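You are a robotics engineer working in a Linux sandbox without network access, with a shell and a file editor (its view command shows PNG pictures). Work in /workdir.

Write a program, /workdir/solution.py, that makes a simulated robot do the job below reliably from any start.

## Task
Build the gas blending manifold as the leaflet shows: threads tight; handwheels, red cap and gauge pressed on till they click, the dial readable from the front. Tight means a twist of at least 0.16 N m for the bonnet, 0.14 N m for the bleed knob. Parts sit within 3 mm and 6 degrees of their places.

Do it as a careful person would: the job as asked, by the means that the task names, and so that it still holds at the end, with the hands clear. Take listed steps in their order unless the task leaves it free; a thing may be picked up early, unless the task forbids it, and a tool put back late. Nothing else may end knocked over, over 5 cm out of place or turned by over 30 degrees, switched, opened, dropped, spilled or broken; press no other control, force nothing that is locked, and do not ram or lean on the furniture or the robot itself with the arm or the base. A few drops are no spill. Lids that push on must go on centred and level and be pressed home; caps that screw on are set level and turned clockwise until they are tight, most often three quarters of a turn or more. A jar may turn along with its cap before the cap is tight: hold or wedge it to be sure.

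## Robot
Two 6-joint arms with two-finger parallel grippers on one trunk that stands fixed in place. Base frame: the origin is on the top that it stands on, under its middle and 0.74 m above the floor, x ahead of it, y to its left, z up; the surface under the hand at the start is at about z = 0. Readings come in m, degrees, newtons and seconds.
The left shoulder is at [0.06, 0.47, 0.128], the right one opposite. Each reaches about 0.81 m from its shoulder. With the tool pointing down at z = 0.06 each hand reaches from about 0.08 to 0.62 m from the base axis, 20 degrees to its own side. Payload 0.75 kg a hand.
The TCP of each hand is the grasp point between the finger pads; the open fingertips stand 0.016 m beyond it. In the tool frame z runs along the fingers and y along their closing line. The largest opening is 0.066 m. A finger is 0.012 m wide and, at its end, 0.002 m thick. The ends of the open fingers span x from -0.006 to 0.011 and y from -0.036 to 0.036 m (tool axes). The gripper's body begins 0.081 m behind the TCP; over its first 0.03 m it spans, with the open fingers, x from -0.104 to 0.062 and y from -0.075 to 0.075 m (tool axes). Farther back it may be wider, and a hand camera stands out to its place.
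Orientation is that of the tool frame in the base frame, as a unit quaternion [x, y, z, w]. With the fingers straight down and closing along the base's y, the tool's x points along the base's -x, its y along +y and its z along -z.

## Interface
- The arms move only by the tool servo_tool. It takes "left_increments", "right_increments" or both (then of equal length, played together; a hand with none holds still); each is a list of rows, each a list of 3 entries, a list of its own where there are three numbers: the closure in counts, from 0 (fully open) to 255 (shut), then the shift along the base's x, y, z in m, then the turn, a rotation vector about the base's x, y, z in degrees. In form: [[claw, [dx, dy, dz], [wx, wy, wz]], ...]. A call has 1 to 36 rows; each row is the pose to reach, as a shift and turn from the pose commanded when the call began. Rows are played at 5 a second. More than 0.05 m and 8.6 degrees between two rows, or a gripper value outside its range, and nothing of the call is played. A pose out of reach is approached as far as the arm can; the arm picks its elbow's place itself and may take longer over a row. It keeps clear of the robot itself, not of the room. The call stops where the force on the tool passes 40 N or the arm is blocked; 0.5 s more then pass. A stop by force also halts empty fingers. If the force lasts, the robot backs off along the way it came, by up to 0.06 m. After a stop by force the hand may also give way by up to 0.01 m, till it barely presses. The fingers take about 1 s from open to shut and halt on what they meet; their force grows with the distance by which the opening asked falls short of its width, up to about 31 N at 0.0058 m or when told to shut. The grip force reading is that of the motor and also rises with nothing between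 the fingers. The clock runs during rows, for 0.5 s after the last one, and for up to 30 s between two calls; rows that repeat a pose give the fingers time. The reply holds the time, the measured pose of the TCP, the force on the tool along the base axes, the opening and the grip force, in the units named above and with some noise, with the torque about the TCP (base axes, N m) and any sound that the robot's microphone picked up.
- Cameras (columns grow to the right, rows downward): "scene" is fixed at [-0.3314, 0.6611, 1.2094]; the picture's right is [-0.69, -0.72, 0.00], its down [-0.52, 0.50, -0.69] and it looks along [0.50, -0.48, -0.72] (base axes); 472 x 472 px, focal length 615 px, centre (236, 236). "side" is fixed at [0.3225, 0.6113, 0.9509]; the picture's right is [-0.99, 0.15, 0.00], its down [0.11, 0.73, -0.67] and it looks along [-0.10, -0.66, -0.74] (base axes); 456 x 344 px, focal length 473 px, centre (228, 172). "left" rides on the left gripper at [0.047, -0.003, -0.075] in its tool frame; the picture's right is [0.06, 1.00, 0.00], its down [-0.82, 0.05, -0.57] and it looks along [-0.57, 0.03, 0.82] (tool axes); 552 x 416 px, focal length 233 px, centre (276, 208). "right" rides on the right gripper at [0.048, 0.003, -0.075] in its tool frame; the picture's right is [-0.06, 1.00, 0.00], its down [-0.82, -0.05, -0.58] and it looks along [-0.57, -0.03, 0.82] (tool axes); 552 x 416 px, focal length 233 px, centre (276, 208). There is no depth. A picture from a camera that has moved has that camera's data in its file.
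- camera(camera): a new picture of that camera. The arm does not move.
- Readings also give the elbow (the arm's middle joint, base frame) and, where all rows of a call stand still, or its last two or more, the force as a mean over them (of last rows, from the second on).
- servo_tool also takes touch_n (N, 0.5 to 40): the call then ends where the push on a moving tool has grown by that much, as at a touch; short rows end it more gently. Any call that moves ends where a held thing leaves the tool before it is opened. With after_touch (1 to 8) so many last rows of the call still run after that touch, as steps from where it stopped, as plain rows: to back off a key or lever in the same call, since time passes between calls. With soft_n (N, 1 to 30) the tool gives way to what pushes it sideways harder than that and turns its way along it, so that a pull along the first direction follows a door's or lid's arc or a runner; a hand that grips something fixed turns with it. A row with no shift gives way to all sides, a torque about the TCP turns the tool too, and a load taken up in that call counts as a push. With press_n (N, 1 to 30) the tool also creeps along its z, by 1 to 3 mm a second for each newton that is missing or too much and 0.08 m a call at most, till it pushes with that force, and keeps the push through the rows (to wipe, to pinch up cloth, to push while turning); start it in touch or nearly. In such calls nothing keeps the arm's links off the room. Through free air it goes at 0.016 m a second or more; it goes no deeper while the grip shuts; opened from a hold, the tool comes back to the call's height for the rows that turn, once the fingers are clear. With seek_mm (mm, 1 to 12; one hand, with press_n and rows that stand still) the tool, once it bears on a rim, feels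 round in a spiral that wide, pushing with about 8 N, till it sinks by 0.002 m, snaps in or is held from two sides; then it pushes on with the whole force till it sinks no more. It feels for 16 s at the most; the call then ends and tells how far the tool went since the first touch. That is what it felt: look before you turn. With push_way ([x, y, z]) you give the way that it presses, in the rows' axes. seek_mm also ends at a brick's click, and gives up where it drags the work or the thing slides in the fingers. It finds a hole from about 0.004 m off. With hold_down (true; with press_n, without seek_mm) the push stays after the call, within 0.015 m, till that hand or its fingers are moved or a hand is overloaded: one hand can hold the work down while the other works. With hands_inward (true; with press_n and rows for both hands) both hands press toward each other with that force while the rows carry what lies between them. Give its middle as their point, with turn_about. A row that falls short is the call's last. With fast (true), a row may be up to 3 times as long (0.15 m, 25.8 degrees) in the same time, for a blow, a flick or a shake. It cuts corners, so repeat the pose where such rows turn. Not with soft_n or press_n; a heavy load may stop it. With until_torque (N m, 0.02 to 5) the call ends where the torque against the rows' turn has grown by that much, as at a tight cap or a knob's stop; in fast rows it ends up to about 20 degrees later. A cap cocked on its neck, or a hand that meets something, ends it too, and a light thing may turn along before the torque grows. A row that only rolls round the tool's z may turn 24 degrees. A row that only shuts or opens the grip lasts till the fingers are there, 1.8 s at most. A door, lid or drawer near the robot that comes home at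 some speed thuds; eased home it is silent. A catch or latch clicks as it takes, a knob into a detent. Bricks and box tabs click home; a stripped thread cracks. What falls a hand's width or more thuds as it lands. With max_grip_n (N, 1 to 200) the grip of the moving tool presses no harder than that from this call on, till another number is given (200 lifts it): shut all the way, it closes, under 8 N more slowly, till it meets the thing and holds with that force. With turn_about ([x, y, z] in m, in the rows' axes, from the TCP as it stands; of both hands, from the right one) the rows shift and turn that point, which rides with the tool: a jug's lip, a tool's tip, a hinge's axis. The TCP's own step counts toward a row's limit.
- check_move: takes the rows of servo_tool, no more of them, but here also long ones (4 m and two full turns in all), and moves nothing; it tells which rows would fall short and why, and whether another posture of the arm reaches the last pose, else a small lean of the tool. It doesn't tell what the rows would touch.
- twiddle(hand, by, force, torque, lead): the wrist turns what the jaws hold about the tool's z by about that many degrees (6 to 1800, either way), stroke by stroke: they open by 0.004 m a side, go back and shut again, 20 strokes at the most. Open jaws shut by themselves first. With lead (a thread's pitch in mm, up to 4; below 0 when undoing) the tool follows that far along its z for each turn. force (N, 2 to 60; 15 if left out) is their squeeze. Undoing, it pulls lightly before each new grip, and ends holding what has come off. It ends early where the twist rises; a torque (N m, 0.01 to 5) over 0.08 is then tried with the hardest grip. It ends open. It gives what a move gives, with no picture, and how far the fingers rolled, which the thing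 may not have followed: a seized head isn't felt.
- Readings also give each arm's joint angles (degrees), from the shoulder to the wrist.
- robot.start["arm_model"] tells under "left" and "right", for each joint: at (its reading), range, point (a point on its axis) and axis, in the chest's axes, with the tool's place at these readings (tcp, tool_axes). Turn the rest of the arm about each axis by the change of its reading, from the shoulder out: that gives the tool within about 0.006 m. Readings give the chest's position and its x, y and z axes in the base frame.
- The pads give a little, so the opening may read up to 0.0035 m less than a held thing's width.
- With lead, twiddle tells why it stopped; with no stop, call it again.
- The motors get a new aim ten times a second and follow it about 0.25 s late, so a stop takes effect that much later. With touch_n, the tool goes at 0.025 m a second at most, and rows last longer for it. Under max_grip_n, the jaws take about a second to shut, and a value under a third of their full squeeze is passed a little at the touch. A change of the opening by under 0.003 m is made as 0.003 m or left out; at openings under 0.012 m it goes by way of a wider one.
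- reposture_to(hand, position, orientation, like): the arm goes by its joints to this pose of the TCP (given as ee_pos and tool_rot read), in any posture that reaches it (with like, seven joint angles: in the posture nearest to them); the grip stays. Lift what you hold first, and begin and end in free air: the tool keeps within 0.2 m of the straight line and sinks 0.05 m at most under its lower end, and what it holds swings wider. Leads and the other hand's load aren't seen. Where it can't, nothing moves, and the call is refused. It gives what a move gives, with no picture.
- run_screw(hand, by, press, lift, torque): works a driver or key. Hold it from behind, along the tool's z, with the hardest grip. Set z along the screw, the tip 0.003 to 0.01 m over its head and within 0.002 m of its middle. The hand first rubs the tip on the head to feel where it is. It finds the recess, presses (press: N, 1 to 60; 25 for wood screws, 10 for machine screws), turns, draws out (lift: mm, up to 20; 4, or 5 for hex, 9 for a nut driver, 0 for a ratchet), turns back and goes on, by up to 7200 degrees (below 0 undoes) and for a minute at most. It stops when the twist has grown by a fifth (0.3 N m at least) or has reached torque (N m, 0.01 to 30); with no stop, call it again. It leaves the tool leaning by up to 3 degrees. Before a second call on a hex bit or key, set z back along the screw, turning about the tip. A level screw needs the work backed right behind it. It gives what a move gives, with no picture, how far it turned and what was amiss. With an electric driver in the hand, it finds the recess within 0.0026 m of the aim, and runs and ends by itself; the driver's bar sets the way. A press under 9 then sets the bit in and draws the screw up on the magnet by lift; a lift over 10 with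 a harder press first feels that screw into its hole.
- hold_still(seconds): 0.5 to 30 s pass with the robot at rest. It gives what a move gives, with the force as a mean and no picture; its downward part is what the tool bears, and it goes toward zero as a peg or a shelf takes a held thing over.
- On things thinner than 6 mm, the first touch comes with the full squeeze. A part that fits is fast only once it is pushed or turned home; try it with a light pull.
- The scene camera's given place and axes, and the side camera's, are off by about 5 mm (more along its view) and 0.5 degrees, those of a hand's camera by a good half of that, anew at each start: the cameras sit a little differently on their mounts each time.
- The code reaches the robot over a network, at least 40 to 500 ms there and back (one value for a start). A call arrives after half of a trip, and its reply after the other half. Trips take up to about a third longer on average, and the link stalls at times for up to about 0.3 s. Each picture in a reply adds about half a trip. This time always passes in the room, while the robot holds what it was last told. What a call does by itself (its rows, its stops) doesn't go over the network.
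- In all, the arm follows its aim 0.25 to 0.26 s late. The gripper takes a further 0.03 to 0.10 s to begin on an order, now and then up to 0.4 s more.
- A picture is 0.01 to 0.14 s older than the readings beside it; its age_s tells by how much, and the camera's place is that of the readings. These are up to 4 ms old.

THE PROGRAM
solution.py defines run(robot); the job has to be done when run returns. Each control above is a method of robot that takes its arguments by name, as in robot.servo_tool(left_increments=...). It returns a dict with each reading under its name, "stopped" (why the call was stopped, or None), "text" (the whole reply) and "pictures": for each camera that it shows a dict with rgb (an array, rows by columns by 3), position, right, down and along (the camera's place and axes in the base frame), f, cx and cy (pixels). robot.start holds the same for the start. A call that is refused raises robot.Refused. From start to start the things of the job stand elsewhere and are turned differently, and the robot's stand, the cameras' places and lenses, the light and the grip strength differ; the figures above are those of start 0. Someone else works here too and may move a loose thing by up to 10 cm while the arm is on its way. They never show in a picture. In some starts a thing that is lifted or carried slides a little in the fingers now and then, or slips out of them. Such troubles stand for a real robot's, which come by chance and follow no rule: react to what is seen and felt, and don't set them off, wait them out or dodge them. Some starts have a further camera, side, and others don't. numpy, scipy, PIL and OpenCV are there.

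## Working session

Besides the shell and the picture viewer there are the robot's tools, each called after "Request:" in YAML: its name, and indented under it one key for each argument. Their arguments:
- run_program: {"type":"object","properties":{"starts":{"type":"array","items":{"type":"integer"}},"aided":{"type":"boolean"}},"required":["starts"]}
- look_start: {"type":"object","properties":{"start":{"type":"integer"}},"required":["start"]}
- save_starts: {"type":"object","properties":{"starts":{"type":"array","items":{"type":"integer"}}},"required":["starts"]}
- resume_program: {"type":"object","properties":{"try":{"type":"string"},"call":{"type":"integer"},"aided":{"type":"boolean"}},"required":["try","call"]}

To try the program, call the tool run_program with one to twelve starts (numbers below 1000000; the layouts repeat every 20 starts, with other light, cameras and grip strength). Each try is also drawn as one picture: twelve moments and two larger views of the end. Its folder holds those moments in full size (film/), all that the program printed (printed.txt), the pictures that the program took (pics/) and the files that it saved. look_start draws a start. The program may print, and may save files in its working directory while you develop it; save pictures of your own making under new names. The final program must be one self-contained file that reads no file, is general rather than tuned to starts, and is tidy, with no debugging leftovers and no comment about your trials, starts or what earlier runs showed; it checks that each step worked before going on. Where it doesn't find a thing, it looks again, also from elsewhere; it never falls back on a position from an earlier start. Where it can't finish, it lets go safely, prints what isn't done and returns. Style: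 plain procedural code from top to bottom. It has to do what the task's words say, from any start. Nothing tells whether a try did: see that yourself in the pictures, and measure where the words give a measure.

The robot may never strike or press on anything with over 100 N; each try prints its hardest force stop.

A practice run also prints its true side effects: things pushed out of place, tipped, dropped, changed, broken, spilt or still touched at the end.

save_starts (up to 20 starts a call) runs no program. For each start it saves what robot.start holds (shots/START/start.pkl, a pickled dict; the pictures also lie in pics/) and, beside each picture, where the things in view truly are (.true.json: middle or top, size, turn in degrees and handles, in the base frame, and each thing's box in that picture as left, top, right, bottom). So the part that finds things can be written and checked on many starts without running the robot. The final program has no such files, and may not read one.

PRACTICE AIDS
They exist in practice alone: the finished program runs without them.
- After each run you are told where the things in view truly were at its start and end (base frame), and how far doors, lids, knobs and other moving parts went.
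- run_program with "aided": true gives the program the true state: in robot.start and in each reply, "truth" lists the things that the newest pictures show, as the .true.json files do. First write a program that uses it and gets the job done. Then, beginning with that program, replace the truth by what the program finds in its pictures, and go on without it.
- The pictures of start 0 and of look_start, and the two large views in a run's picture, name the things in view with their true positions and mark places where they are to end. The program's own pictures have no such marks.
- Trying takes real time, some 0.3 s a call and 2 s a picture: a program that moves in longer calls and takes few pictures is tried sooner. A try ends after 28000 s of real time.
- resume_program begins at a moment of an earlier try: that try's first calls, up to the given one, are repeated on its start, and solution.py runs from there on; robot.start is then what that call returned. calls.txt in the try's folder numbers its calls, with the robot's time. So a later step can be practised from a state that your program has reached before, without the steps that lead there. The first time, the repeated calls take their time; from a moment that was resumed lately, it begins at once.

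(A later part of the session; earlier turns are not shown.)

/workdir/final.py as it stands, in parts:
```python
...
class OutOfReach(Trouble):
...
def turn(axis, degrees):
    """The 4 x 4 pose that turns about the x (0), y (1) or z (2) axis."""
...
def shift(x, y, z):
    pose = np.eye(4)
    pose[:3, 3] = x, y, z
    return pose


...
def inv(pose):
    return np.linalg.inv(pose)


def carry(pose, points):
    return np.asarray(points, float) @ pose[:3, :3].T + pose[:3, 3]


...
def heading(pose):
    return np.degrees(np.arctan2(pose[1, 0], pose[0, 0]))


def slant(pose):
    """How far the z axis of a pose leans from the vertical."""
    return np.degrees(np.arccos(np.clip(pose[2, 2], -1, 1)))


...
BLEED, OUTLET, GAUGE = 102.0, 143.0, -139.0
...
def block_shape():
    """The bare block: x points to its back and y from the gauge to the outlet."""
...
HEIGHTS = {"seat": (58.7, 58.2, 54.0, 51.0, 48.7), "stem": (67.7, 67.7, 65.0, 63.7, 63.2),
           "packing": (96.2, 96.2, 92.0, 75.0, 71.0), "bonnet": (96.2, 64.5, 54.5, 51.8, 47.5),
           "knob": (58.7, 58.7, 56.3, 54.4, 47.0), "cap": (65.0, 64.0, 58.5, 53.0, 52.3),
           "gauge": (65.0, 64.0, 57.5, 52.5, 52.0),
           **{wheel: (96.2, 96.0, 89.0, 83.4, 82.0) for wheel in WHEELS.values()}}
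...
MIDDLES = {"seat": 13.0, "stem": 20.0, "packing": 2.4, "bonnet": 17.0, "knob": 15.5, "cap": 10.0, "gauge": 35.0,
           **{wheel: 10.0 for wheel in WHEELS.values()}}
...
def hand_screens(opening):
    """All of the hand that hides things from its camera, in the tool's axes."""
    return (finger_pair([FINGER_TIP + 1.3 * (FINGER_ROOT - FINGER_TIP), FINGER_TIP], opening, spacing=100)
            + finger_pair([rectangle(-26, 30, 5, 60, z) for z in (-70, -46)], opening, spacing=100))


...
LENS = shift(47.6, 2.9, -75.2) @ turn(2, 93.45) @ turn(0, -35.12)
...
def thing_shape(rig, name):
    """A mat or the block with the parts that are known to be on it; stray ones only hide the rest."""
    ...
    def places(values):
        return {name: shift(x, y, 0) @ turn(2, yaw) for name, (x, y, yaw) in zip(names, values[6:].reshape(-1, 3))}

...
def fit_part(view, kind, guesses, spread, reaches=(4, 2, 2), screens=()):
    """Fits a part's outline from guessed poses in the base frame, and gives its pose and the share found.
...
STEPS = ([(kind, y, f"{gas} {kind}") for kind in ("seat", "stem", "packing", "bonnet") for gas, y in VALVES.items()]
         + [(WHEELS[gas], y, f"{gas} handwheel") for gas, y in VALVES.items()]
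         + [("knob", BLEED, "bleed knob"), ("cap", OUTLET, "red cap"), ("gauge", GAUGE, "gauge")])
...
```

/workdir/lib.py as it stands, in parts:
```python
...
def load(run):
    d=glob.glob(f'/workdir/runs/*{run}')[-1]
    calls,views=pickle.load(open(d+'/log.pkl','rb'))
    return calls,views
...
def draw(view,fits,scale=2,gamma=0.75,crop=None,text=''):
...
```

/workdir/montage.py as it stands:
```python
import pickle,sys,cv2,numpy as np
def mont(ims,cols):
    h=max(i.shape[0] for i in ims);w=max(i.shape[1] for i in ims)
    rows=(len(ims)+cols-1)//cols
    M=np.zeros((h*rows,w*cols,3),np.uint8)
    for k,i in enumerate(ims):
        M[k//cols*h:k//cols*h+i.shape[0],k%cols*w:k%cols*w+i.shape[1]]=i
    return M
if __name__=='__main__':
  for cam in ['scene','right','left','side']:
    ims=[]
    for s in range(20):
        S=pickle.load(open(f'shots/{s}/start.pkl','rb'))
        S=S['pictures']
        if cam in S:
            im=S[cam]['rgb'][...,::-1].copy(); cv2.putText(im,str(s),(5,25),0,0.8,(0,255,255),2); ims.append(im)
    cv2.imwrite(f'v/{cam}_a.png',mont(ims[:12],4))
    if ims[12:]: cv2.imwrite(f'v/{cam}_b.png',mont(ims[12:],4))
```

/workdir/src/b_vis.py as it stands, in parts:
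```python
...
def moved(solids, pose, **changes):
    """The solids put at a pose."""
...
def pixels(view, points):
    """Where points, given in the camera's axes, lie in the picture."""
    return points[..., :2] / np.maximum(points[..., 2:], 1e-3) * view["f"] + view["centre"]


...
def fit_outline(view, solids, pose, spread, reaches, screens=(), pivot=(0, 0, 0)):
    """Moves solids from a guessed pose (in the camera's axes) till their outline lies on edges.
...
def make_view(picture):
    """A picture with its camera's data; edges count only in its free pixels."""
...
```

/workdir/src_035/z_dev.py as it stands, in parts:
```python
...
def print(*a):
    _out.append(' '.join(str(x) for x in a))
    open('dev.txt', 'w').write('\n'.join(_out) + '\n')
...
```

View /workdir/runs/035_start33/film.png

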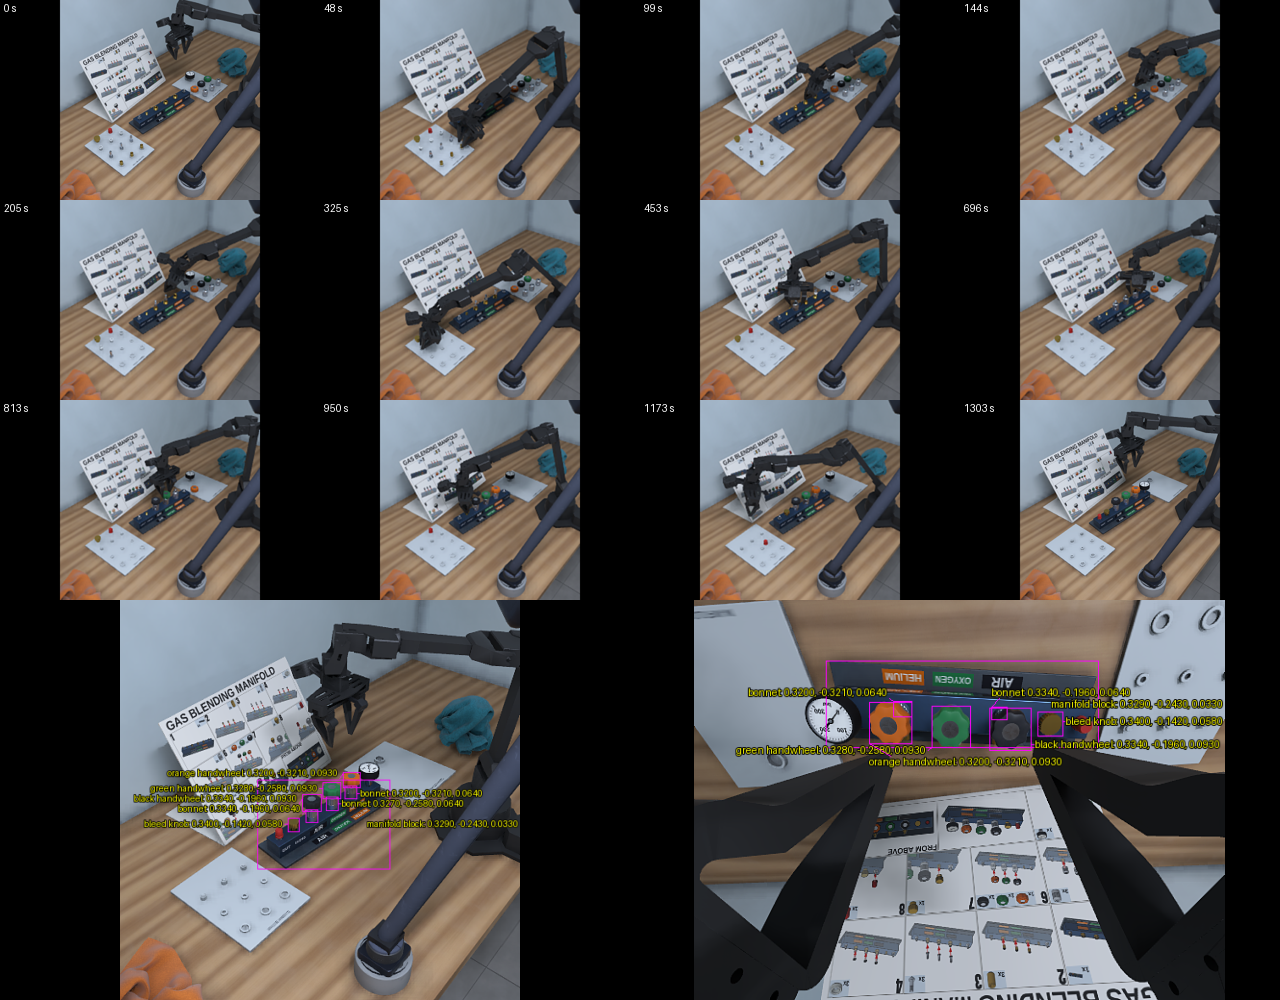

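```bash
cd /workdir; ls runs/035_start33/pics | tail -12; cat > t53.py <<'E'
import cv2,glob,sys,numpy as np
from montage import mont
ims=[]
for s in sys.argv[2:]:
    fs=sorted(glob.glob(f'runs/{sys.argv[1]}_start{s}/pics/*right.png'))
    for k in (-7,-6,-1):
        im=cv2.imread(fs[k])[::-1,::-1][110:400,110:440].copy(); im=(255*(im/255.)**0.8).astype(np.uint8)
        cv2.putText(im,f'{s} {fs[k][-14:-10]}',(4,16),0,0.5,(0,255,255),1,cv2.LINE_AA); ims.append(im)
cv2.imwrite('v/a.png',mont(ims,6))
E
python t53.py 035 32 33 34 35 36 37
```

```text
744_right.json
744_right.png
746_right.json
746_right.png
749_right.json
749_right.png
752_right.json
752_right.png
754_right.json
754_right.png
777_right.json
777_right.png
```

View /workdir/v/a.png

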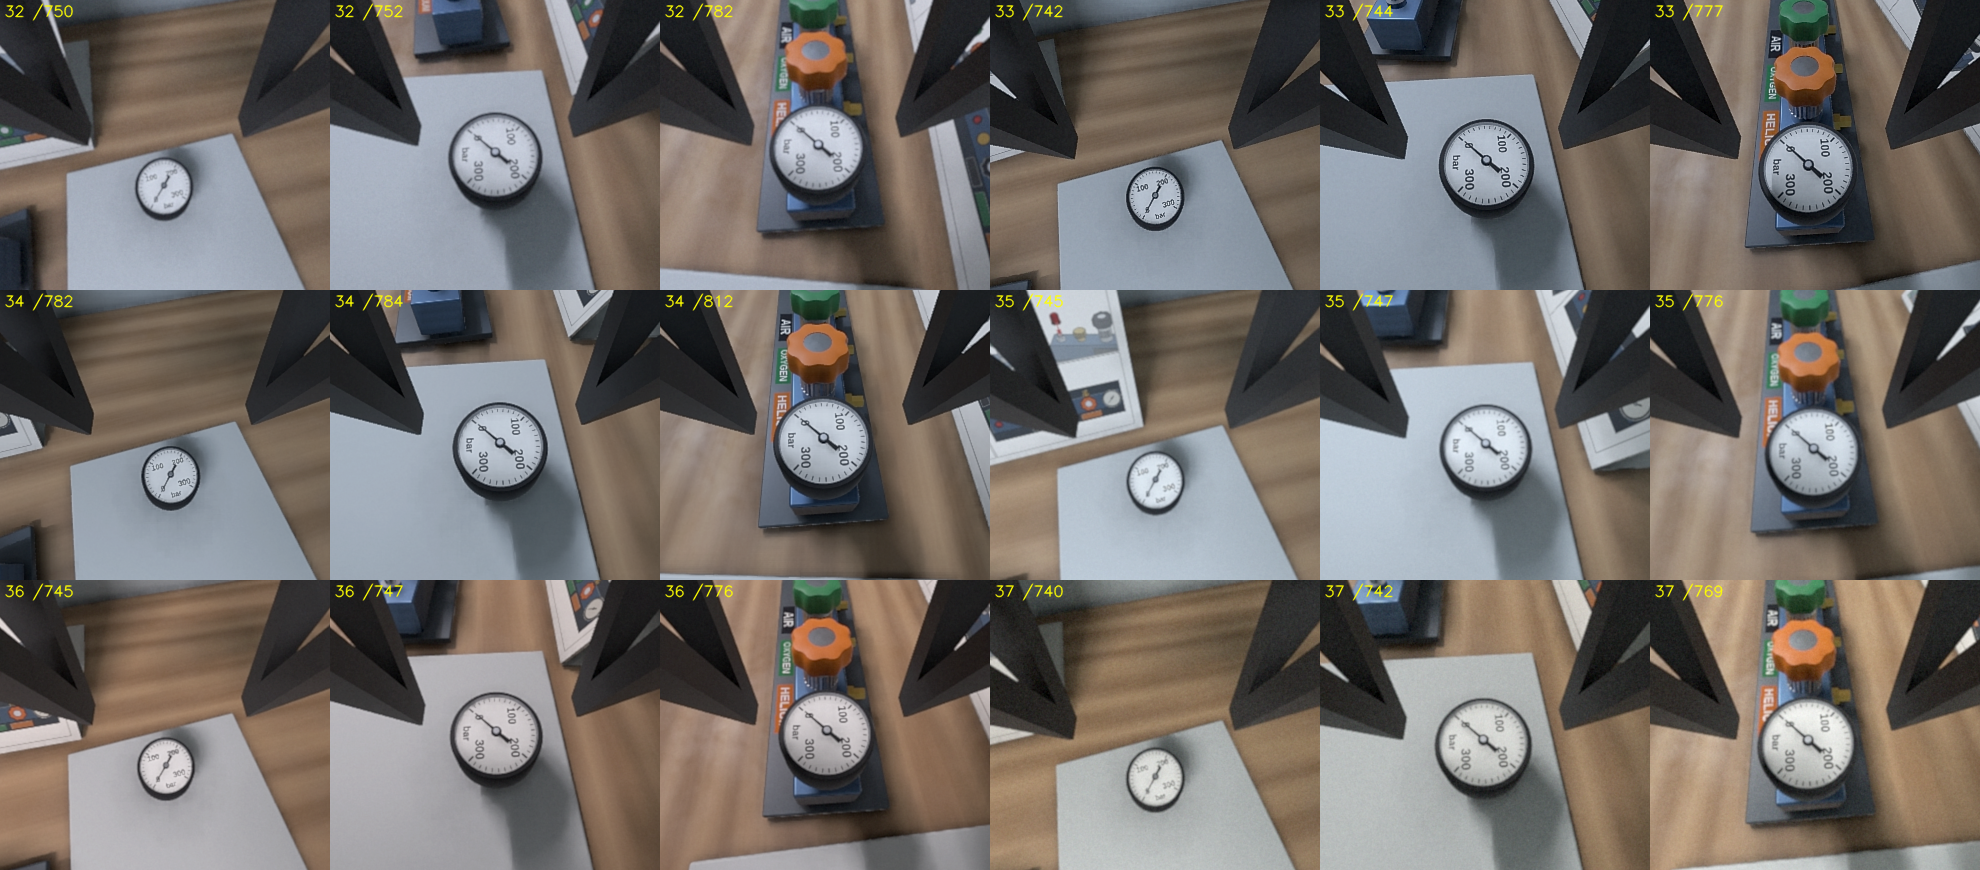

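```bash
cd /workdir; cat > t54.py <<'E'
import cv2,glob,sys,json,numpy as np
from montage import mont
ims=[]
for s in (32,33,34,35,36,37):
    fs=sorted(glob.glob(f'runs/035_start{s}/pics/*right.png'))
    im=cv2.resize(cv2.imread(fs[-8])[::-1,::-1][170:335,194:359],None,fx=2,fy=2,interpolation=cv2.INTER_CUBIC); im=(255*(im/255.)**0.8).astype(np.uint8)
    cv2.putText(im,f'{s} {fs[-8][-13:-10]}',(4,16),0,0.5,(0,255,255),1,cv2.LINE_AA); ims.append(im)
cv2.imwrite('v/a.png',mont(ims,6))
for s in (32,34,35):
    fs=sorted(glob.glob(f'runs/035_start{s}/pics/*right.json'))
    print(s,len(fs),' '.join(f"{f[-14:-11]}({','.join(str(round(1000*x)) for x in json.load(open(f))['position'][1:])})" for f in fs[60:]))
E
python t54.py
```

```text
32 142 222(-20,71) 226(-300,186) 228(-299,160) 242(-297,164) 245(9,235) 247(34,107) 249(33,79) 253(34,70) 256(-363,189) 258(-363,159) 271(-362,165) 274(-472,249) 276(-471,156) 279(-470,126) 283(-471,115) 286(-220,227) 288(-221,216) 334(-227,190) 337(-518,255) 339(-536,158) 341(-533,126) 344(-533,117) 348(-283,230) 350(-284,217) 393(-289,194) 396(-569,253) 398(-598,158) 400(-596,127) 404(-595,117) 407(-348,229) 409(-347,218) 454(-355,192) 457(-523,252) 459(-534,144) 461(-532,113) 464(-532,104) 467(-192,210) 469(-190,200) 488(-191,209) 490(-574,253) 492(-597,146) 494(-595,113) 497(-595,106) 500(-254,214) 503(-254,200) 521(-254,208) 523(-472,254) 525(-471,144) 529(-471,174) 532(-470,280) 535(-490,177) 538(-384,136) 541(-487,251) 543(-492,145) 545(-490,112) 549(-493,102) 552(-318,211) 554(-316,200) 575(-317,206) 577(-7,226) 579(18,113) 581(17,86) 584(17,75) 587(-117,188) 589(-116,138) 602(-182,208) 604(-182,168) 715(-166,181) 718(-76,231) 720(-48,110) 722(-48,82) 726(-49,72) 729(-120,180) 731(-119,140) 747(-120,148) 750(-523,253) 752(-579,171) 754(-579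,141) 758(-579,130) 761(-422,228) 763(-421,197) 782(-423,208)
34 149 224(-37,72) 227(-307,184) 230(-306,161) 243(-307,164) 247(-8,237) 249(16,109) 251(19,83) 254(17,73) 258(-369,188) 260(-368,163) 272(-369,165) 276(-467,251) 278(-470,160) 280(-472,127) 283(-471,117) 287(-229,225) 289(-232,212) 332(-241,188) 335(-512,256) 337(-533,158) 339(-534,124) 344(-534,115) 347(-291,223) 349(-294,209) 394(-304,188) 397(-565,256) 399(-595,154) 401(-597,125) 405(-596,114) 409(-576,183) 413(-563,281) 415(-571,186) 418(-492,140) 422(-559,252) 424(-589,155) 428(-555,282) 430(-506,183) 434(-407,140) 437(-497,254) 439(-513,156) 441(-512,124) 444(-514,115) 447(-355,225) 449(-357,210) 510(-363,187) 514(-519,253) 516(-535,147) 518(-535,113) 521(-535,104) 524(-199,220) 526(-198,206) 544(-200,216) 546(-572,255) 549(-599,144) 551(-598,112) 554(-597,102) 557(-260,219) 559(-262,211) 576(-261,221) 578(-470,256) 580(-473,146) 582(-474,114) 585(-473,105) 589(-321,220) 591(-325,207) 609(-324,216) 611(-22,228) 613(0,117) 615(0,88) 618(1,78) 621(-132,186) 623(-130,134) 634(-194,206) 636(-191,167) 748(-177,182) 751(-91,232) 753(-66,114) 755(-66,85) 758(-66,76) 761(-131,180) 763(-136,142) 778(-132,149) 782(-522,256) 784(-584,166) 786(-586,135) 789(-584,124) 792(-424,224) 794(-428,192) 812(-428,204)
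35 136 228(-21,70) 231(-285,186) 233(-285,161) 247(-283,168) 249(4,233) 252(34,103) 254(31,81) 257(33,72) 260(-351,190) 262(-348,163) 275(-349,164) 278(-473,251) 281(-471,155) 283(-471,127) 286(-470,117) 289(-219,227) 291(-221,218) 339(-226,192) 342(-520,255) 344(-535,157) 346(-533,126) 349(-534,117) 353(-283,228) 355(-286,217) 403(-292,192) 406(-569,252) 409(-597,158) 411(-595,127) 414(-597,118) 417(-349,228) 419(-350,215) 465(-353,194) 468(-524,253) 470(-535,143) 472(-532,114) 475(-533,106) 479(-182,213) 481(-182,200) 500(-181,211) 502(-576,254) 504(-596,145) 506(-594,113) 509(-595,105) 513(-246,215) 515(-246,199) 534(-247,209) 536(-470,253) 538(-471,148) 540(-470,113) 543(-470,103) 546(-309,214) 548(-309,200) 566(-309,210) 568(-10,227) 570(17,111) 572(17,86) 575(16,75) 578(-107,183) 580(-98,139) 592(-178,210) 594(-176,165) 711(-169,185) 714(-77,232) 716(-52,110) 718(-47,82) 721(-47,73) 724(-128,180) 726(-123,143) 742(-124,150) 745(-522,254) 747(-579,171) 749(-579,138) 752(-578,130) 756(-418,228) 758(-418,198) 776(-415,210)
```

View /workdir/v/a.png

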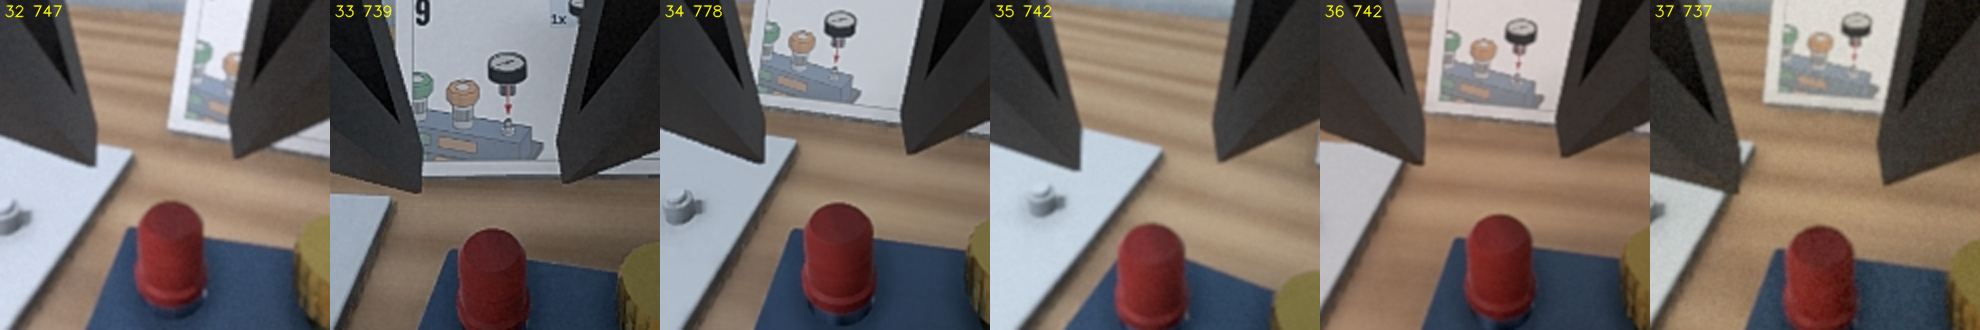

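```bash
cd /workdir; cat > t55.py <<'E'
import cv2,glob,sys,json,numpy as np
from montage import mont
ims=[]
for s,ns in ((32,(523,525,529,532,535,541)),(34,(405,409,413,415,418,422,424,428,430,434,439,444))):
    for n in ns:
        im=cv2.imread(f'runs/035_start{s}/pics/{n}_right.png')[::-1,::-1][100:,60:500].copy(); im=(255*(im/255.)**0.8).astype(np.uint8)
        cv2.putText(im,f'{s} {n}',(4,16),0,0.5,(0,255,255),1,cv2.LINE_AA); ims.append(im)
cv2.imwrite('v/a.png',mont(ims,6))
E
python t55.py
```

```text
(no output)
```

View /workdir/v/a.png

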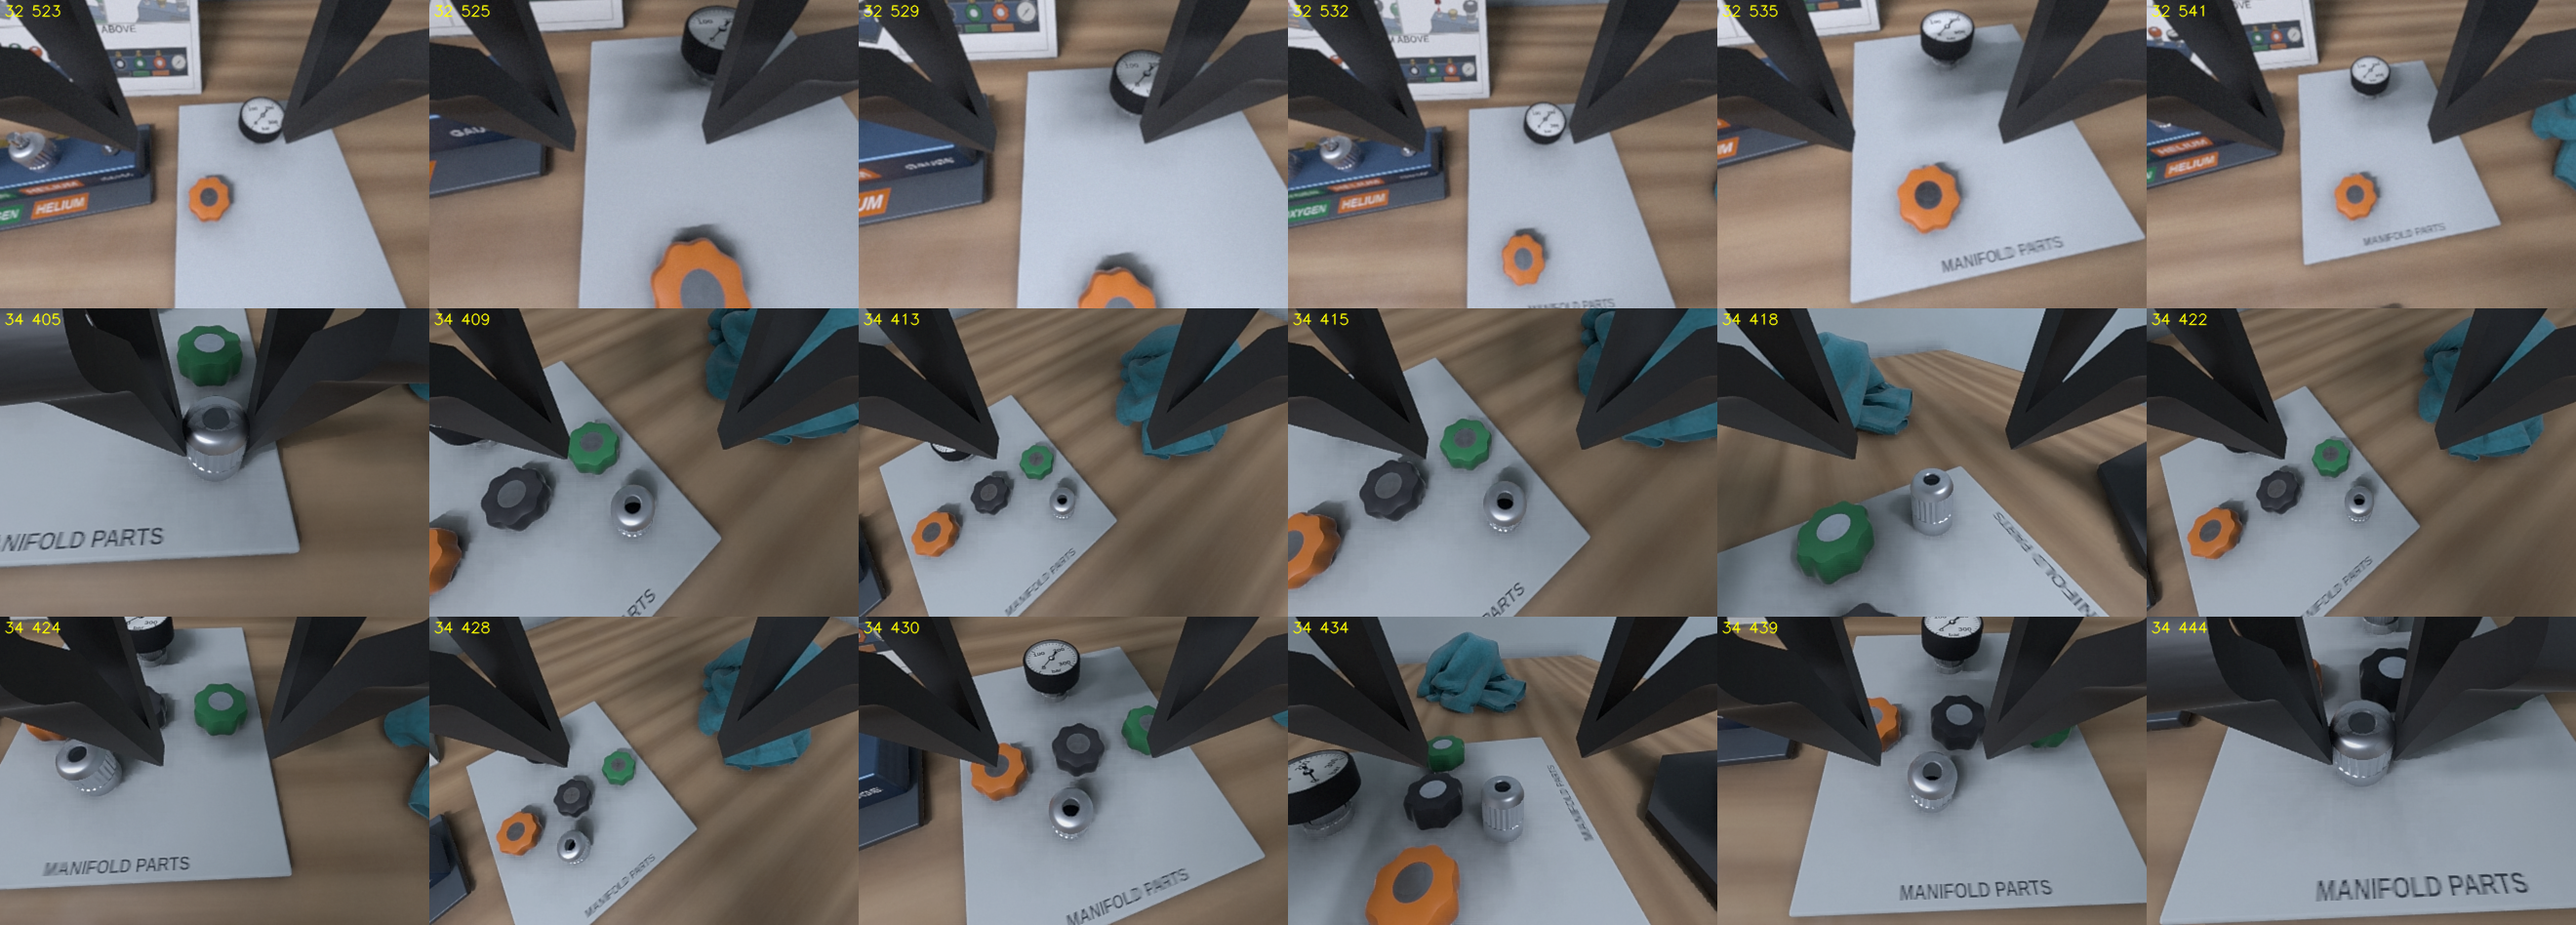

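Request:
run_program:
  starts: [38,39,40,41,42,43]

```text
start 38: the program ran to its end; ended at 1203 s after 718 calls; force stops 0; side effects: none; picture: runs/036_start38/film.png
truly, at the start (base frame, m): manifold block middle [0.304, -0.241, 0.033], turned -104.0 degrees; valve seat middle [0.248, 0.1, 0.017], turned -90.0 degrees; valve stem middle [0.306, 0.1, 0.024], turned -90.0 degrees; stem packing middle [0.366, 0.1, 0.02], turned -90.0 degrees; valve seat middle [0.248, 0.045, 0.017], turned -90.0 degrees; valve stem middle [0.306, 0.045, 0.024], turned -90.0 degrees; stem packing middle [0.366, 0.045, 0.02], turned -90.0 degrees; valve seat middle [0.248, -0.01, 0.017], turned -90.0 degrees; valve stem middle [0.306, -0.01, 0.024], turned -90.0 degrees; stem packing middle [0.366, -0.01, 0.02], turned -90.0 degrees; bonnet middle [0.248, -0.473, 0.025], turned -90.0 degrees; black handwheel middle [0.312, -0.535, 0.018], turned -90.0 degrees; bonnet middle [0.248, -0.535, 0.025], turned -90.0 degrees; green handwheel middle [0.312, -0.597, 0.018], turned -90.0 degrees; bonnet middle [0.248, -0.597, 0.025], turned -90.0 degrees; orange handwheel middle [0.312, -0.473, 0.018], turned -90.0 degrees
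truly, at the end (base frame, m): manifold block middle [0.304, -0.241, 0.033], turned -104.0 degrees; valve seat middle [0.284, -0.317, 0.058], turned -145.0 degrees; valve stem middle [0.285, -0.317, 0.08], turned -141.0 degrees; stem packing middle [0.285, -0.317, 0.073], turned -136.0 degrees; valve seat middle [0.3, -0.256, 0.058], turned -145.0 degrees; valve stem middle [0.299, -0.256, 0.08], turned -138.0 degrees; stem packing middle [0.3, -0.256, 0.073], turned -133.0 degrees; valve seat middle [0.316, -0.195, 0.058], turned -142.0 degrees; valve stem middle [0.316, -0.195, 0.08], turned -137.0 degrees; stem packing middle [0.316, -0.195, 0.073], turned -113.0 degrees; bonnet middle [0.316, -0.195, 0.064], turned 37.0 degrees; black handwheel middle [0.316, -0.195, 0.093], turned -106.0 degrees; bonnet middle [0.3, -0.256, 0.064], turned 39.0 degrees; green handwheel middle [0.299, -0.256, 0.093], turned -105.0 degrees; bonnet middle [0.284, -0.317, 0.064], turned 31.0 degrees; orange handwheel middle [0.285, -0.317, 0.093], turned -105.0 degrees
The manifold is built.

start 39: the program ran to its end; ended at 1172 s after 715 calls; force stops 0; side effects: none; picture: runs/036_start39/film.png
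truly, at the start (base frame, m): manifold block middle [0.318, -0.238, 0.033], turned -80.0 degrees; valve seat middle [0.248, 0.1, 0.017], turned -90.0 degrees; valve stem middle [0.306, 0.1, 0.024], turned -90.0 degrees; stem packing middle [0.366, 0.1, 0.02], turned -90.0 degrees; valve seat middle [0.248, 0.045, 0.017], turned -90.0 degrees; valve stem middle [0.306, 0.045, 0.024], turned -90.0 degrees; stem packing middle [0.366, 0.045, 0.02], turned -90.0 degrees; valve seat middle [0.248, -0.01, 0.017], turned -90.0 degrees; valve stem middle [0.306, -0.01, 0.024], turned -90.0 degrees; stem packing middle [0.366, -0.01, 0.02], turned -90.0 degrees; bonnet middle [0.248, -0.473, 0.025], turned -90.0 degrees; black handwheel middle [0.312, -0.535, 0.018], turned -90.0 degrees; bonnet middle [0.248, -0.535, 0.025], turned -90.0 degrees; green handwheel middle [0.312, -0.597, 0.018], turned -90.0 degrees; bonnet middle [0.248, -0.597, 0.025], turned -90.0 degrees; orange handwheel middle [0.312, -0.473, 0.018], turned -90.0 degrees
truly, at the end (base frame, m): manifold block middle [0.317, -0.239, 0.033], turned -80.0 degrees; valve seat middle [0.331, -0.316, 0.058], turned -122.0 degrees; valve stem middle [0.331, -0.316, 0.08], turned -117.0 degrees; stem packing middle [0.331, -0.316, 0.073], turned -109.0 degrees; valve seat middle [0.32, -0.254, 0.058], turned -120.0 degrees; valve stem middle [0.32, -0.254, 0.08], turned -115.0 degrees; stem packing middle [0.32, -0.254, 0.073], turned -111.0 degrees; valve seat middle [0.309, -0.191, 0.058], turned -118.0 degrees; valve stem middle [0.31, -0.191, 0.08], turned -114.0 degrees; stem packing middle [0.309, -0.192, 0.073], turned -111.0 degrees; bonnet middle [0.309, -0.191, 0.064], turned 63.0 degrees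; black handwheel middle [0.31, -0.191, 0.093], turned -80.0 degrees; bonnet middle [0.32, -0.254, 0.064], turned 65.0 degrees; green handwheel middle [0.32, -0.254, 0.093], turned -79.0 degrees; bonnet middle [0.331, -0.316, 0.064], turned 64.0 degrees; orange handwheel middle [0.331, -0.316, 0.093], turned -80.0 degrees
The manifold is built.

start 40: the program ran to its end; ended at 1188 s after 711 calls; force stops 0; side effects: none; picture: runs/036_start40/film.png
truly, at the start (base frame, m): manifold block middle [0.324, -0.256, 0.033], turned -90.0 degrees; valve seat middle [0.248, 0.1, 0.017], turned -90.0 degrees; valve stem middle [0.306, 0.1, 0.024], turned -90.0 degrees; stem packing middle [0.366, 0.1, 0.02], turned -90.0 degrees; valve seat middle [0.248, 0.045, 0.017], turned -90.0 degrees; valve stem middle [0.306, 0.045, 0.024], turned -90.0 degrees; stem packing middle [0.366, 0.045, 0.02], turned -90.0 degrees; valve seat middle [0.248, -0.01, 0.017], turned -90.0 degrees; valve stem middle [0.306, -0.01, 0.024], turned -90.0 degrees; stem packing middle [0.366, -0.01, 0.02], turned -90.0 degrees; bonnet middle [0.248, -0.473, 0.025], turned -90.0 degrees; black handwheel middle [0.312, -0.535, 0.018], turned -90.0 degrees; bonnet middle [0.248, -0.535, 0.025], turned -90.0 degrees; green handwheel middle [0.312, -0.597, 0.018], turned -90.0 degrees; bonnet middle [0.248, -0.597, 0.025], turned -90.0 degrees; orange handwheel middle [0.312, -0.473, 0.018], turned -90.0 degrees
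truly, at the end (base frame, m): manifold block middle [0.323, -0.256, 0.033], turned -90.0 degrees; bonnet middle [0.323, -0.208, 0.064], turned 49.0 degrees; black handwheel middle [0.323, -0.208, 0.093], turned -93.0 degrees; bonnet middle [0.323, -0.271, 0.064], turned 51.0 degrees; green handwheel middle [0.324, -0.271, 0.093], turned -90.0 degrees; bonnet middle [0.324, -0.334, 0.064], turned 55.0 degrees; orange handwheel middle [0.324, -0.334, 0.093], turned -90.0 degrees; bleed knob middle [0.323, -0.154, 0.058], turned -162.0 degrees; red outlet cap middle [0.322, -0.113, 0.062], turned -132.0 degrees; line gauge middle [0.324, -0.395, 0.074], turned -89.0 degrees; manifold leaflet middle [0.567, -0.211, 0.133], turned -89.0 degrees; orange towel middle [0.247, 0.31, 0.019], its own corners [[0.218, 0.262, 0.003], [0.162, 0.346, 0.003], [0.197, 0.359, 0.04], [0.371, 0.226, 0.003]], 36% lying open; manifold parts board middle [0.32, -0.535, 0.008], turned -90.0 degrees; valve parts board middle [0.32, 0.044, 0.01], turned -90.0 degrees
The manifold is built.

start 41: the program ran to its end; ended at 1301 s after 725 calls; force stops 0; side effects: none; picture: runs/036_start41/film.png
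truly, at the start (base frame, m): manifold block middle [0.302, -0.249, 0.033], turned -86.0 degrees; valve seat middle [0.248, 0.1, 0.017], turned -90.0 degrees; valve stem middle [0.306, 0.1, 0.024], turned -90.0 degrees; stem packing middle [0.366, 0.1, 0.02], turned -90.0 degrees; valve seat middle [0.248, 0.045, 0.017], turned -90.0 degrees; valve stem middle [0.306, 0.045, 0.024], turned -90.0 degrees; stem packing middle [0.366, 0.045, 0.02], turned -90.0 degrees; valve seat middle [0.248, -0.01, 0.017], turned -90.0 degrees; valve stem middle [0.306, -0.01, 0.024], turned -90.0 degrees; stem packing middle [0.366, -0.01, 0.02], turned -90.0 degrees; bonnet middle [0.248, -0.473, 0.025], turned -90.0 degrees; black handwheel middle [0.312, -0.535, 0.018], turned -90.0 degrees; bonnet middle [0.248, -0.535, 0.025], turned -90.0 degrees; green handwheel middle [0.312, -0.597, 0.018], turned -90.0 degrees; bonnet middle [0.248, -0.597, 0.025], turned -90.0 degrees; orange handwheel middle [0.312, -0.473, 0.018], turned -90.0 degrees
truly, at the end (base frame, m): manifold block middle [0.301, -0.25, 0.033], turned -85.0 degrees; bonnet middle [0.297, -0.202, 0.064], turned 56.0 degrees; black handwheel middle [0.298, -0.202, 0.093], turned -85.0 degrees; bonnet middle [0.302, -0.264, 0.064], turned 56.0 degrees; green handwheel middle [0.303, -0.264, 0.093], turned -85.0 degrees; bonnet middle [0.307, -0.327, 0.064], turned 57.0 degrees; orange handwheel middle [0.308, -0.327, 0.093], turned -84.0 degrees; bleed knob middle [0.293, -0.148, 0.058], turned 173.0 degrees; red outlet cap middle [0.29, -0.107, 0.062], turned -126.0 degrees; line gauge middle [0.312, -0.388, 0.074], turned -86.0 degrees; manifold leaflet middle [0.58, -0.303, 0.133], turned -91.0 degrees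; orange towel middle [0.248, 0.31, 0.019], its own corners [[0.218, 0.262, 0.003], [0.162, 0.346, 0.003], [0.197, 0.359, 0.04], [0.371, 0.225, 0.003]], 36% lying open; manifold parts board middle [0.32, -0.535, 0.008], turned -90.0 degrees; valve parts board middle [0.318, 0.044, 0.01], turned -90.0 degrees
The manifold is built.

start 42: the program ran to its end; ended at 1272 s after 697 calls; force stops 0; side effects: none; picture: runs/036_start42/film.png
truly, at the start (base frame, m): manifold block middle [0.294, -0.24, 0.033], turned -94.0 degrees; valve seat middle [0.248, 0.1, 0.017], turned -90.0 degrees; valve stem middle [0.306, 0.1, 0.024], turned -90.0 degrees; stem packing middle [0.366, 0.1, 0.02], turned -90.0 degrees; valve seat middle [0.248, 0.045, 0.017], turned -90.0 degrees; valve stem middle [0.306, 0.045, 0.024], turned -90.0 degrees; stem packing middle [0.366, 0.045, 0.02], turned -90.0 degrees; valve seat middle [0.248, -0.01, 0.017], turned -90.0 degrees; valve stem middle [0.306, -0.01, 0.024], turned -90.0 degrees; stem packing middle [0.366, -0.01, 0.02], turned -90.0 degrees; bonnet middle [0.248, -0.473, 0.025], turned -90.0 degrees; black handwheel middle [0.312, -0.535, 0.018], turned -90.0 degrees; bonnet middle [0.248, -0.535, 0.025], turned -90.0 degrees; green handwheel middle [0.312, -0.597, 0.018], turned -90.0 degrees; bonnet middle [0.248, -0.597, 0.025], turned -90.0 degrees; orange handwheel middle [0.312, -0.473, 0.018], turned -90.0 degrees
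truly, at the end (base frame, m): manifold block middle [0.294, -0.24, 0.033], turned -94.0 degrees; stem packing middle [0.288, -0.317, 0.073], turned -123.0 degrees; bonnet middle [0.297, -0.192, 0.064], turned 47.0 degrees; black handwheel middle [0.297, -0.193, 0.093], turned -94.0 degrees; bonnet middle [0.293, -0.255, 0.064], turned 45.0 degrees; green handwheel middle [0.293, -0.255, 0.093], turned -94.0 degrees; bonnet middle [0.288, -0.318, 0.064], turned 48.0 degrees; orange handwheel middle [0.288, -0.317, 0.093], turned -94.0 degrees; bleed knob middle [0.301, -0.138, 0.058], turned 179.0 degrees; red outlet cap middle [0.304, -0.097, 0.062], turned -134.0 degrees; line gauge middle [0.284, -0.379, 0.074], turned -94.0 degrees; manifold leaflet middle [0.569, -0.261, 0.133], turned -89.0 degrees; orange towel middle [0.248, 0.31, 0.019], its own corners [[0.218, 0.262, 0.003], [0.162, 0.346, 0.003], [0.197, 0.359, 0.04], [0.371, 0.225, 0.003]], 36% lying open; manifold parts board middle [0.319, -0.535, 0.008], turned -90.0 degrees; valve parts board middle [0.32, 0.043, 0.01], turned -90.0 degrees
The manifold is built.

start 43: the program ran to its end; ended at 1260 s after 703 calls; force stops 0; side effects: none; picture: runs/036_start43/film.png
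truly, at the start (base frame, m): manifold block middle [0.316, -0.244, 0.033], turned -77.0 degrees; valve seat middle [0.248, 0.1, 0.017], turned -90.0 degrees; valve stem middle [0.306, 0.1, 0.024], turned -90.0 degrees; stem packing middle [0.366, 0.1, 0.02], turned -90.0 degrees; valve seat middle [0.248, 0.045, 0.017], turned -90.0 degrees; valve stem middle [0.306, 0.045, 0.024], turned -90.0 degrees; stem packing middle [0.366, 0.045, 0.02], turned -90.0 degrees; valve seat middle [0.248, -0.01, 0.017], turned -90.0 degrees; valve stem middle [0.306, -0.01, 0.024], turned -90.0 degrees; stem packing middle [0.366, -0.01, 0.02], turned -90.0 degrees; bonnet middle [0.248, -0.473, 0.025], turned -90.0 degrees; black handwheel middle [0.312, -0.535, 0.018], turned -90.0 degrees; bonnet middle [0.248, -0.535, 0.025], turned -90.0 degrees; green handwheel middle [0.312, -0.597, 0.018], turned -90.0 degrees; bonnet middle [0.248, -0.597, 0.025], turned -90.0 degrees; orange handwheel middle [0.312, -0.473, 0.018], turned -90.0 degrees
truly, at the end (base frame, m): manifold block middle [0.315, -0.244, 0.033], turned -77.0 degrees; valve stem middle [0.318, -0.259, 0.08], turned -111.0 degrees; valve stem middle [0.304, -0.198, 0.08], turned -117.0 degrees; bonnet middle [0.304, -0.198, 0.064], turned 64.0 degrees; black handwheel middle [0.304, -0.198, 0.093], turned -84.0 degrees; bonnet middle [0.319, -0.259, 0.064], turned 67.0 degrees; green handwheel middle [0.318, -0.259, 0.093], turned -77.0 degrees; bonnet middle [0.333, -0.32, 0.064], turned 66.0 degrees; orange handwheel middle [0.333, -0.321, 0.093], turned -77.0 degrees; bleed knob middle [0.292, -0.145, 0.058], turned -149.0 degrees; red outlet cap middle [0.283, -0.105, 0.062], turned -118.0 degrees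; line gauge middle [0.347, -0.38, 0.074], turned -77.0 degrees; orange towel middle [0.247, 0.31, 0.019], its own corners [[0.218, 0.262, 0.003], [0.162, 0.346, 0.003], [0.197, 0.359, 0.04], [0.371, 0.226, 0.003]], 36% lying open; manifold leaflet middle [0.56, -0.213, 0.133], turned -89.0 degrees; manifold parts board middle [0.321, -0.535, 0.008], turned -90.0 degrees; valve parts board middle [0.319, 0.045, 0.01], turned -90.0 degrees
The manifold is built.
```

```bash
cd /workdir; cat runs/036_start38/pics/$(ls runs/036_start38/pics | grep json | tail -1) | head -c 600; echo; cat > t56.py <<'E'
from lib import *
import json,sys
B={32:(342,-242,7),33:(329,-243,-6),34:(326,-242,5),35:(306,-238,-2),36:(306,-253,-2),37:(301,-250,0),38:(304,-241,-14),39:(317,-239,10),40:(323,-256,0),41:(301,-250,5),42:(294,-240,-4),43:(315,-244,13)}
def view_of(f):
    j=json.load(open(f)); j['rgb']=cv2.imread(f[:-4]+'png')[...,::-1].copy(); v=make_view(j); v['camera']=v['read']; v['screens']=moved(hand_screens(50),inv(LENS)); v['load']=[]; return v
ims=[]
for s,(x,y,a) in B.items():
    fs=sorted(glob.glob(f'runs/03[56]_start{s}/pics/*right.json'))
    ns=[int(f[-14:-11]) for f in fs]
    k=max(range(1,len(ns)),key=lambda i:(ns[i]-ns[i-1])*(i>len(ns)-30))
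    out=[]
    for kind,yy,f,n in (('knob',BLEED,fs[k],16),('cap',OUTLET,fs[-8],17),('gauge',GAUGE,fs[-1],18)):
        steps=[(k_,y_) for k_,y_,_ in STEPS][:n]
        rig=SimpleNamespace(places={'block':shift(x,y,0)@turn(2,a)},bare={'block':block_shape()},
            parts=[SimpleNamespace(kind=k_,holder='block',pose=shift(0,y_,HEIGHTS[k_][4]),stray=False,in_place=True) for k_,y_ in steps])
        part=rig.parts[-1]; v=view_of(f); rig.parts.pop()
        best=None
        near=rig.places['block']
        for dx in (-12,0,12):
          for dy in (-12,0,12):
            fit=fit_outline(v,thing_shape(rig,'block'),inv(v['camera'])@shift(dx,dy,0)@near,(12,12,10,3,3,3),(14,8,5,3,2),v['screens'],(0,yy,60))
            if best is None or fit['share']>best['share']: best=fit
        block=v['camera']@best['pose']
        pose,share=fit_part(v,kind,[block@part.pose@shift(0,0,z) for z in (0,3,6,-3)],(0.5,0.5,3,2,2,0.1))
        p=inv(block)@pose
        out.append(f"{kind} off {np.linalg.norm((p-part.pose)[:2,3]):.1f} dz {p[2,3]-part.pose[2,3]:+.1f} tilt {slant(p):.1f}"+(f" dial {heading(p):+.0f}" if kind=='gauge' else '')+f" ({best['share']:.2f}/{share:.2f})")
        if s in (36,38,39,41):
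            ims.append(draw(v,[],3,0.8,crop=(*pixels(v,carry(inv(v['camera'])@pose,(0,0,MIDDLES[kind]))),60),text=f'{s} {kind}'))
    print(s,' | '.join(out))
cv2.imwrite('v/a.png',mont(ims,6))
E
python t56.py
```

```text
{"position": [0.2493, -0.42, 0.2053], "right": [-0.9241, 0.3814, 0.0251], "down": [0.3157, 0.7243, 0.613], "along": [0.2156, 0.5743, -0.7897], "f": 232.6, "cx": 276.0, "cy": 208.0, "age_s": 0.043}
32 knob off 0.1 dz +2.9 tilt 0.1 (0.39/0.20) | cap off 0.2 dz -0.9 tilt 0.6 (0.58/0.76) | gauge off 0.3 dz -1.5 tilt 1.2 dial -0 (0.60/0.62)
33 knob off 0.1 dz -0.5 tilt 1.6 (0.58/0.76) | cap off 0.4 dz -0.7 tilt 0.6 (0.67/0.81) | gauge off 0.7 dz -2.3 tilt 0.8 dial -1 (0.66/0.72)
34 knob off 0.2 dz -0.2 tilt 0.3 (0.41/0.21) | cap off 0.2 dz -0.8 tilt 0.5 (0.57/0.79) | gauge off 0.5 dz -1.7 tilt 0.7 dial +0 (0.62/0.74)
35 knob off 0.6 dz +0.8 tilt 1.0 (0.50/0.81) | cap off 0.4 dz -0.6 tilt 0.8 (0.57/0.72) | gauge off 1.3 dz -1.5 tilt 2.3 dial -0 (0.62/0.60)
36 knob off 0.5 dz -1.3 tilt 1.2 (0.58/0.70) | cap off 0.2 dz -1.0 tilt 0.8 (0.58/0.76) | gauge off 0.1 dz -1.3 tilt 1.0 dial -1 (0.64/0.69)
37 knob off 0.5 dz -1.1 tilt 1.4 (0.59/0.67) | cap off 0.1 dz -0.8 tilt 0.6 (0.58/0.73) | gauge off 0.2 dz -1.2 tilt 1.4 dial +0 (0.62/0.58)
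38 knob off 0.1 dz -0.4 tilt 0.7 (0.62/0.68) | cap off 0.3 dz -0.8 tilt 0.3 (0.69/0.80) | gauge off 0.8 dz -2.1 tilt 0.7 dial -1 (0.64/0.74)
39 knob off 0.5 dz +0.0 tilt 0.3 (0.56/0.87) | cap off 0.2 dz -0.9 tilt 0.4 (0.66/0.73) | gauge off 0.6 dz -1.7 tilt 0.9 dial -0 (0.62/0.67)
40 knob off 0.3 dz -0.6 tilt 1.0 (0.59/0.73) | cap off 0.1 dz -0.9 tilt 0.2 (0.58/0.80) | gauge off 0.5 dz -2.0 tilt 0.6 dial -0 (0.66/0.76)
41 knob off 0.7 dz +0.5 tilt 0.9 (0.57/0.86) | cap off 0.4 dz -1.1 tilt 0.8 (0.61/0.74) | gauge off 0.8 dz -2.0 tilt 1.3 dial -0 (0.59/0.63)
42 knob off 0.5 dz +0.1 tilt 0.7 (0.52/0.85) | cap off 0.3 dz -0.6 tilt 0.4 (0.66/0.82) | gauge off 0.3 dz -1.9 tilt 0.5 dial +0 (0.66/0.70)
43 knob off 0.2 dz -0.7 tilt 0.8 (0.61/0.78) | cap off 0.3 dz -0.5 tilt 0.3 (0.72/0.82) | gauge off 0.2 dz -1.9 tilt 0.2 dial +0 (0.63/0.73)
```

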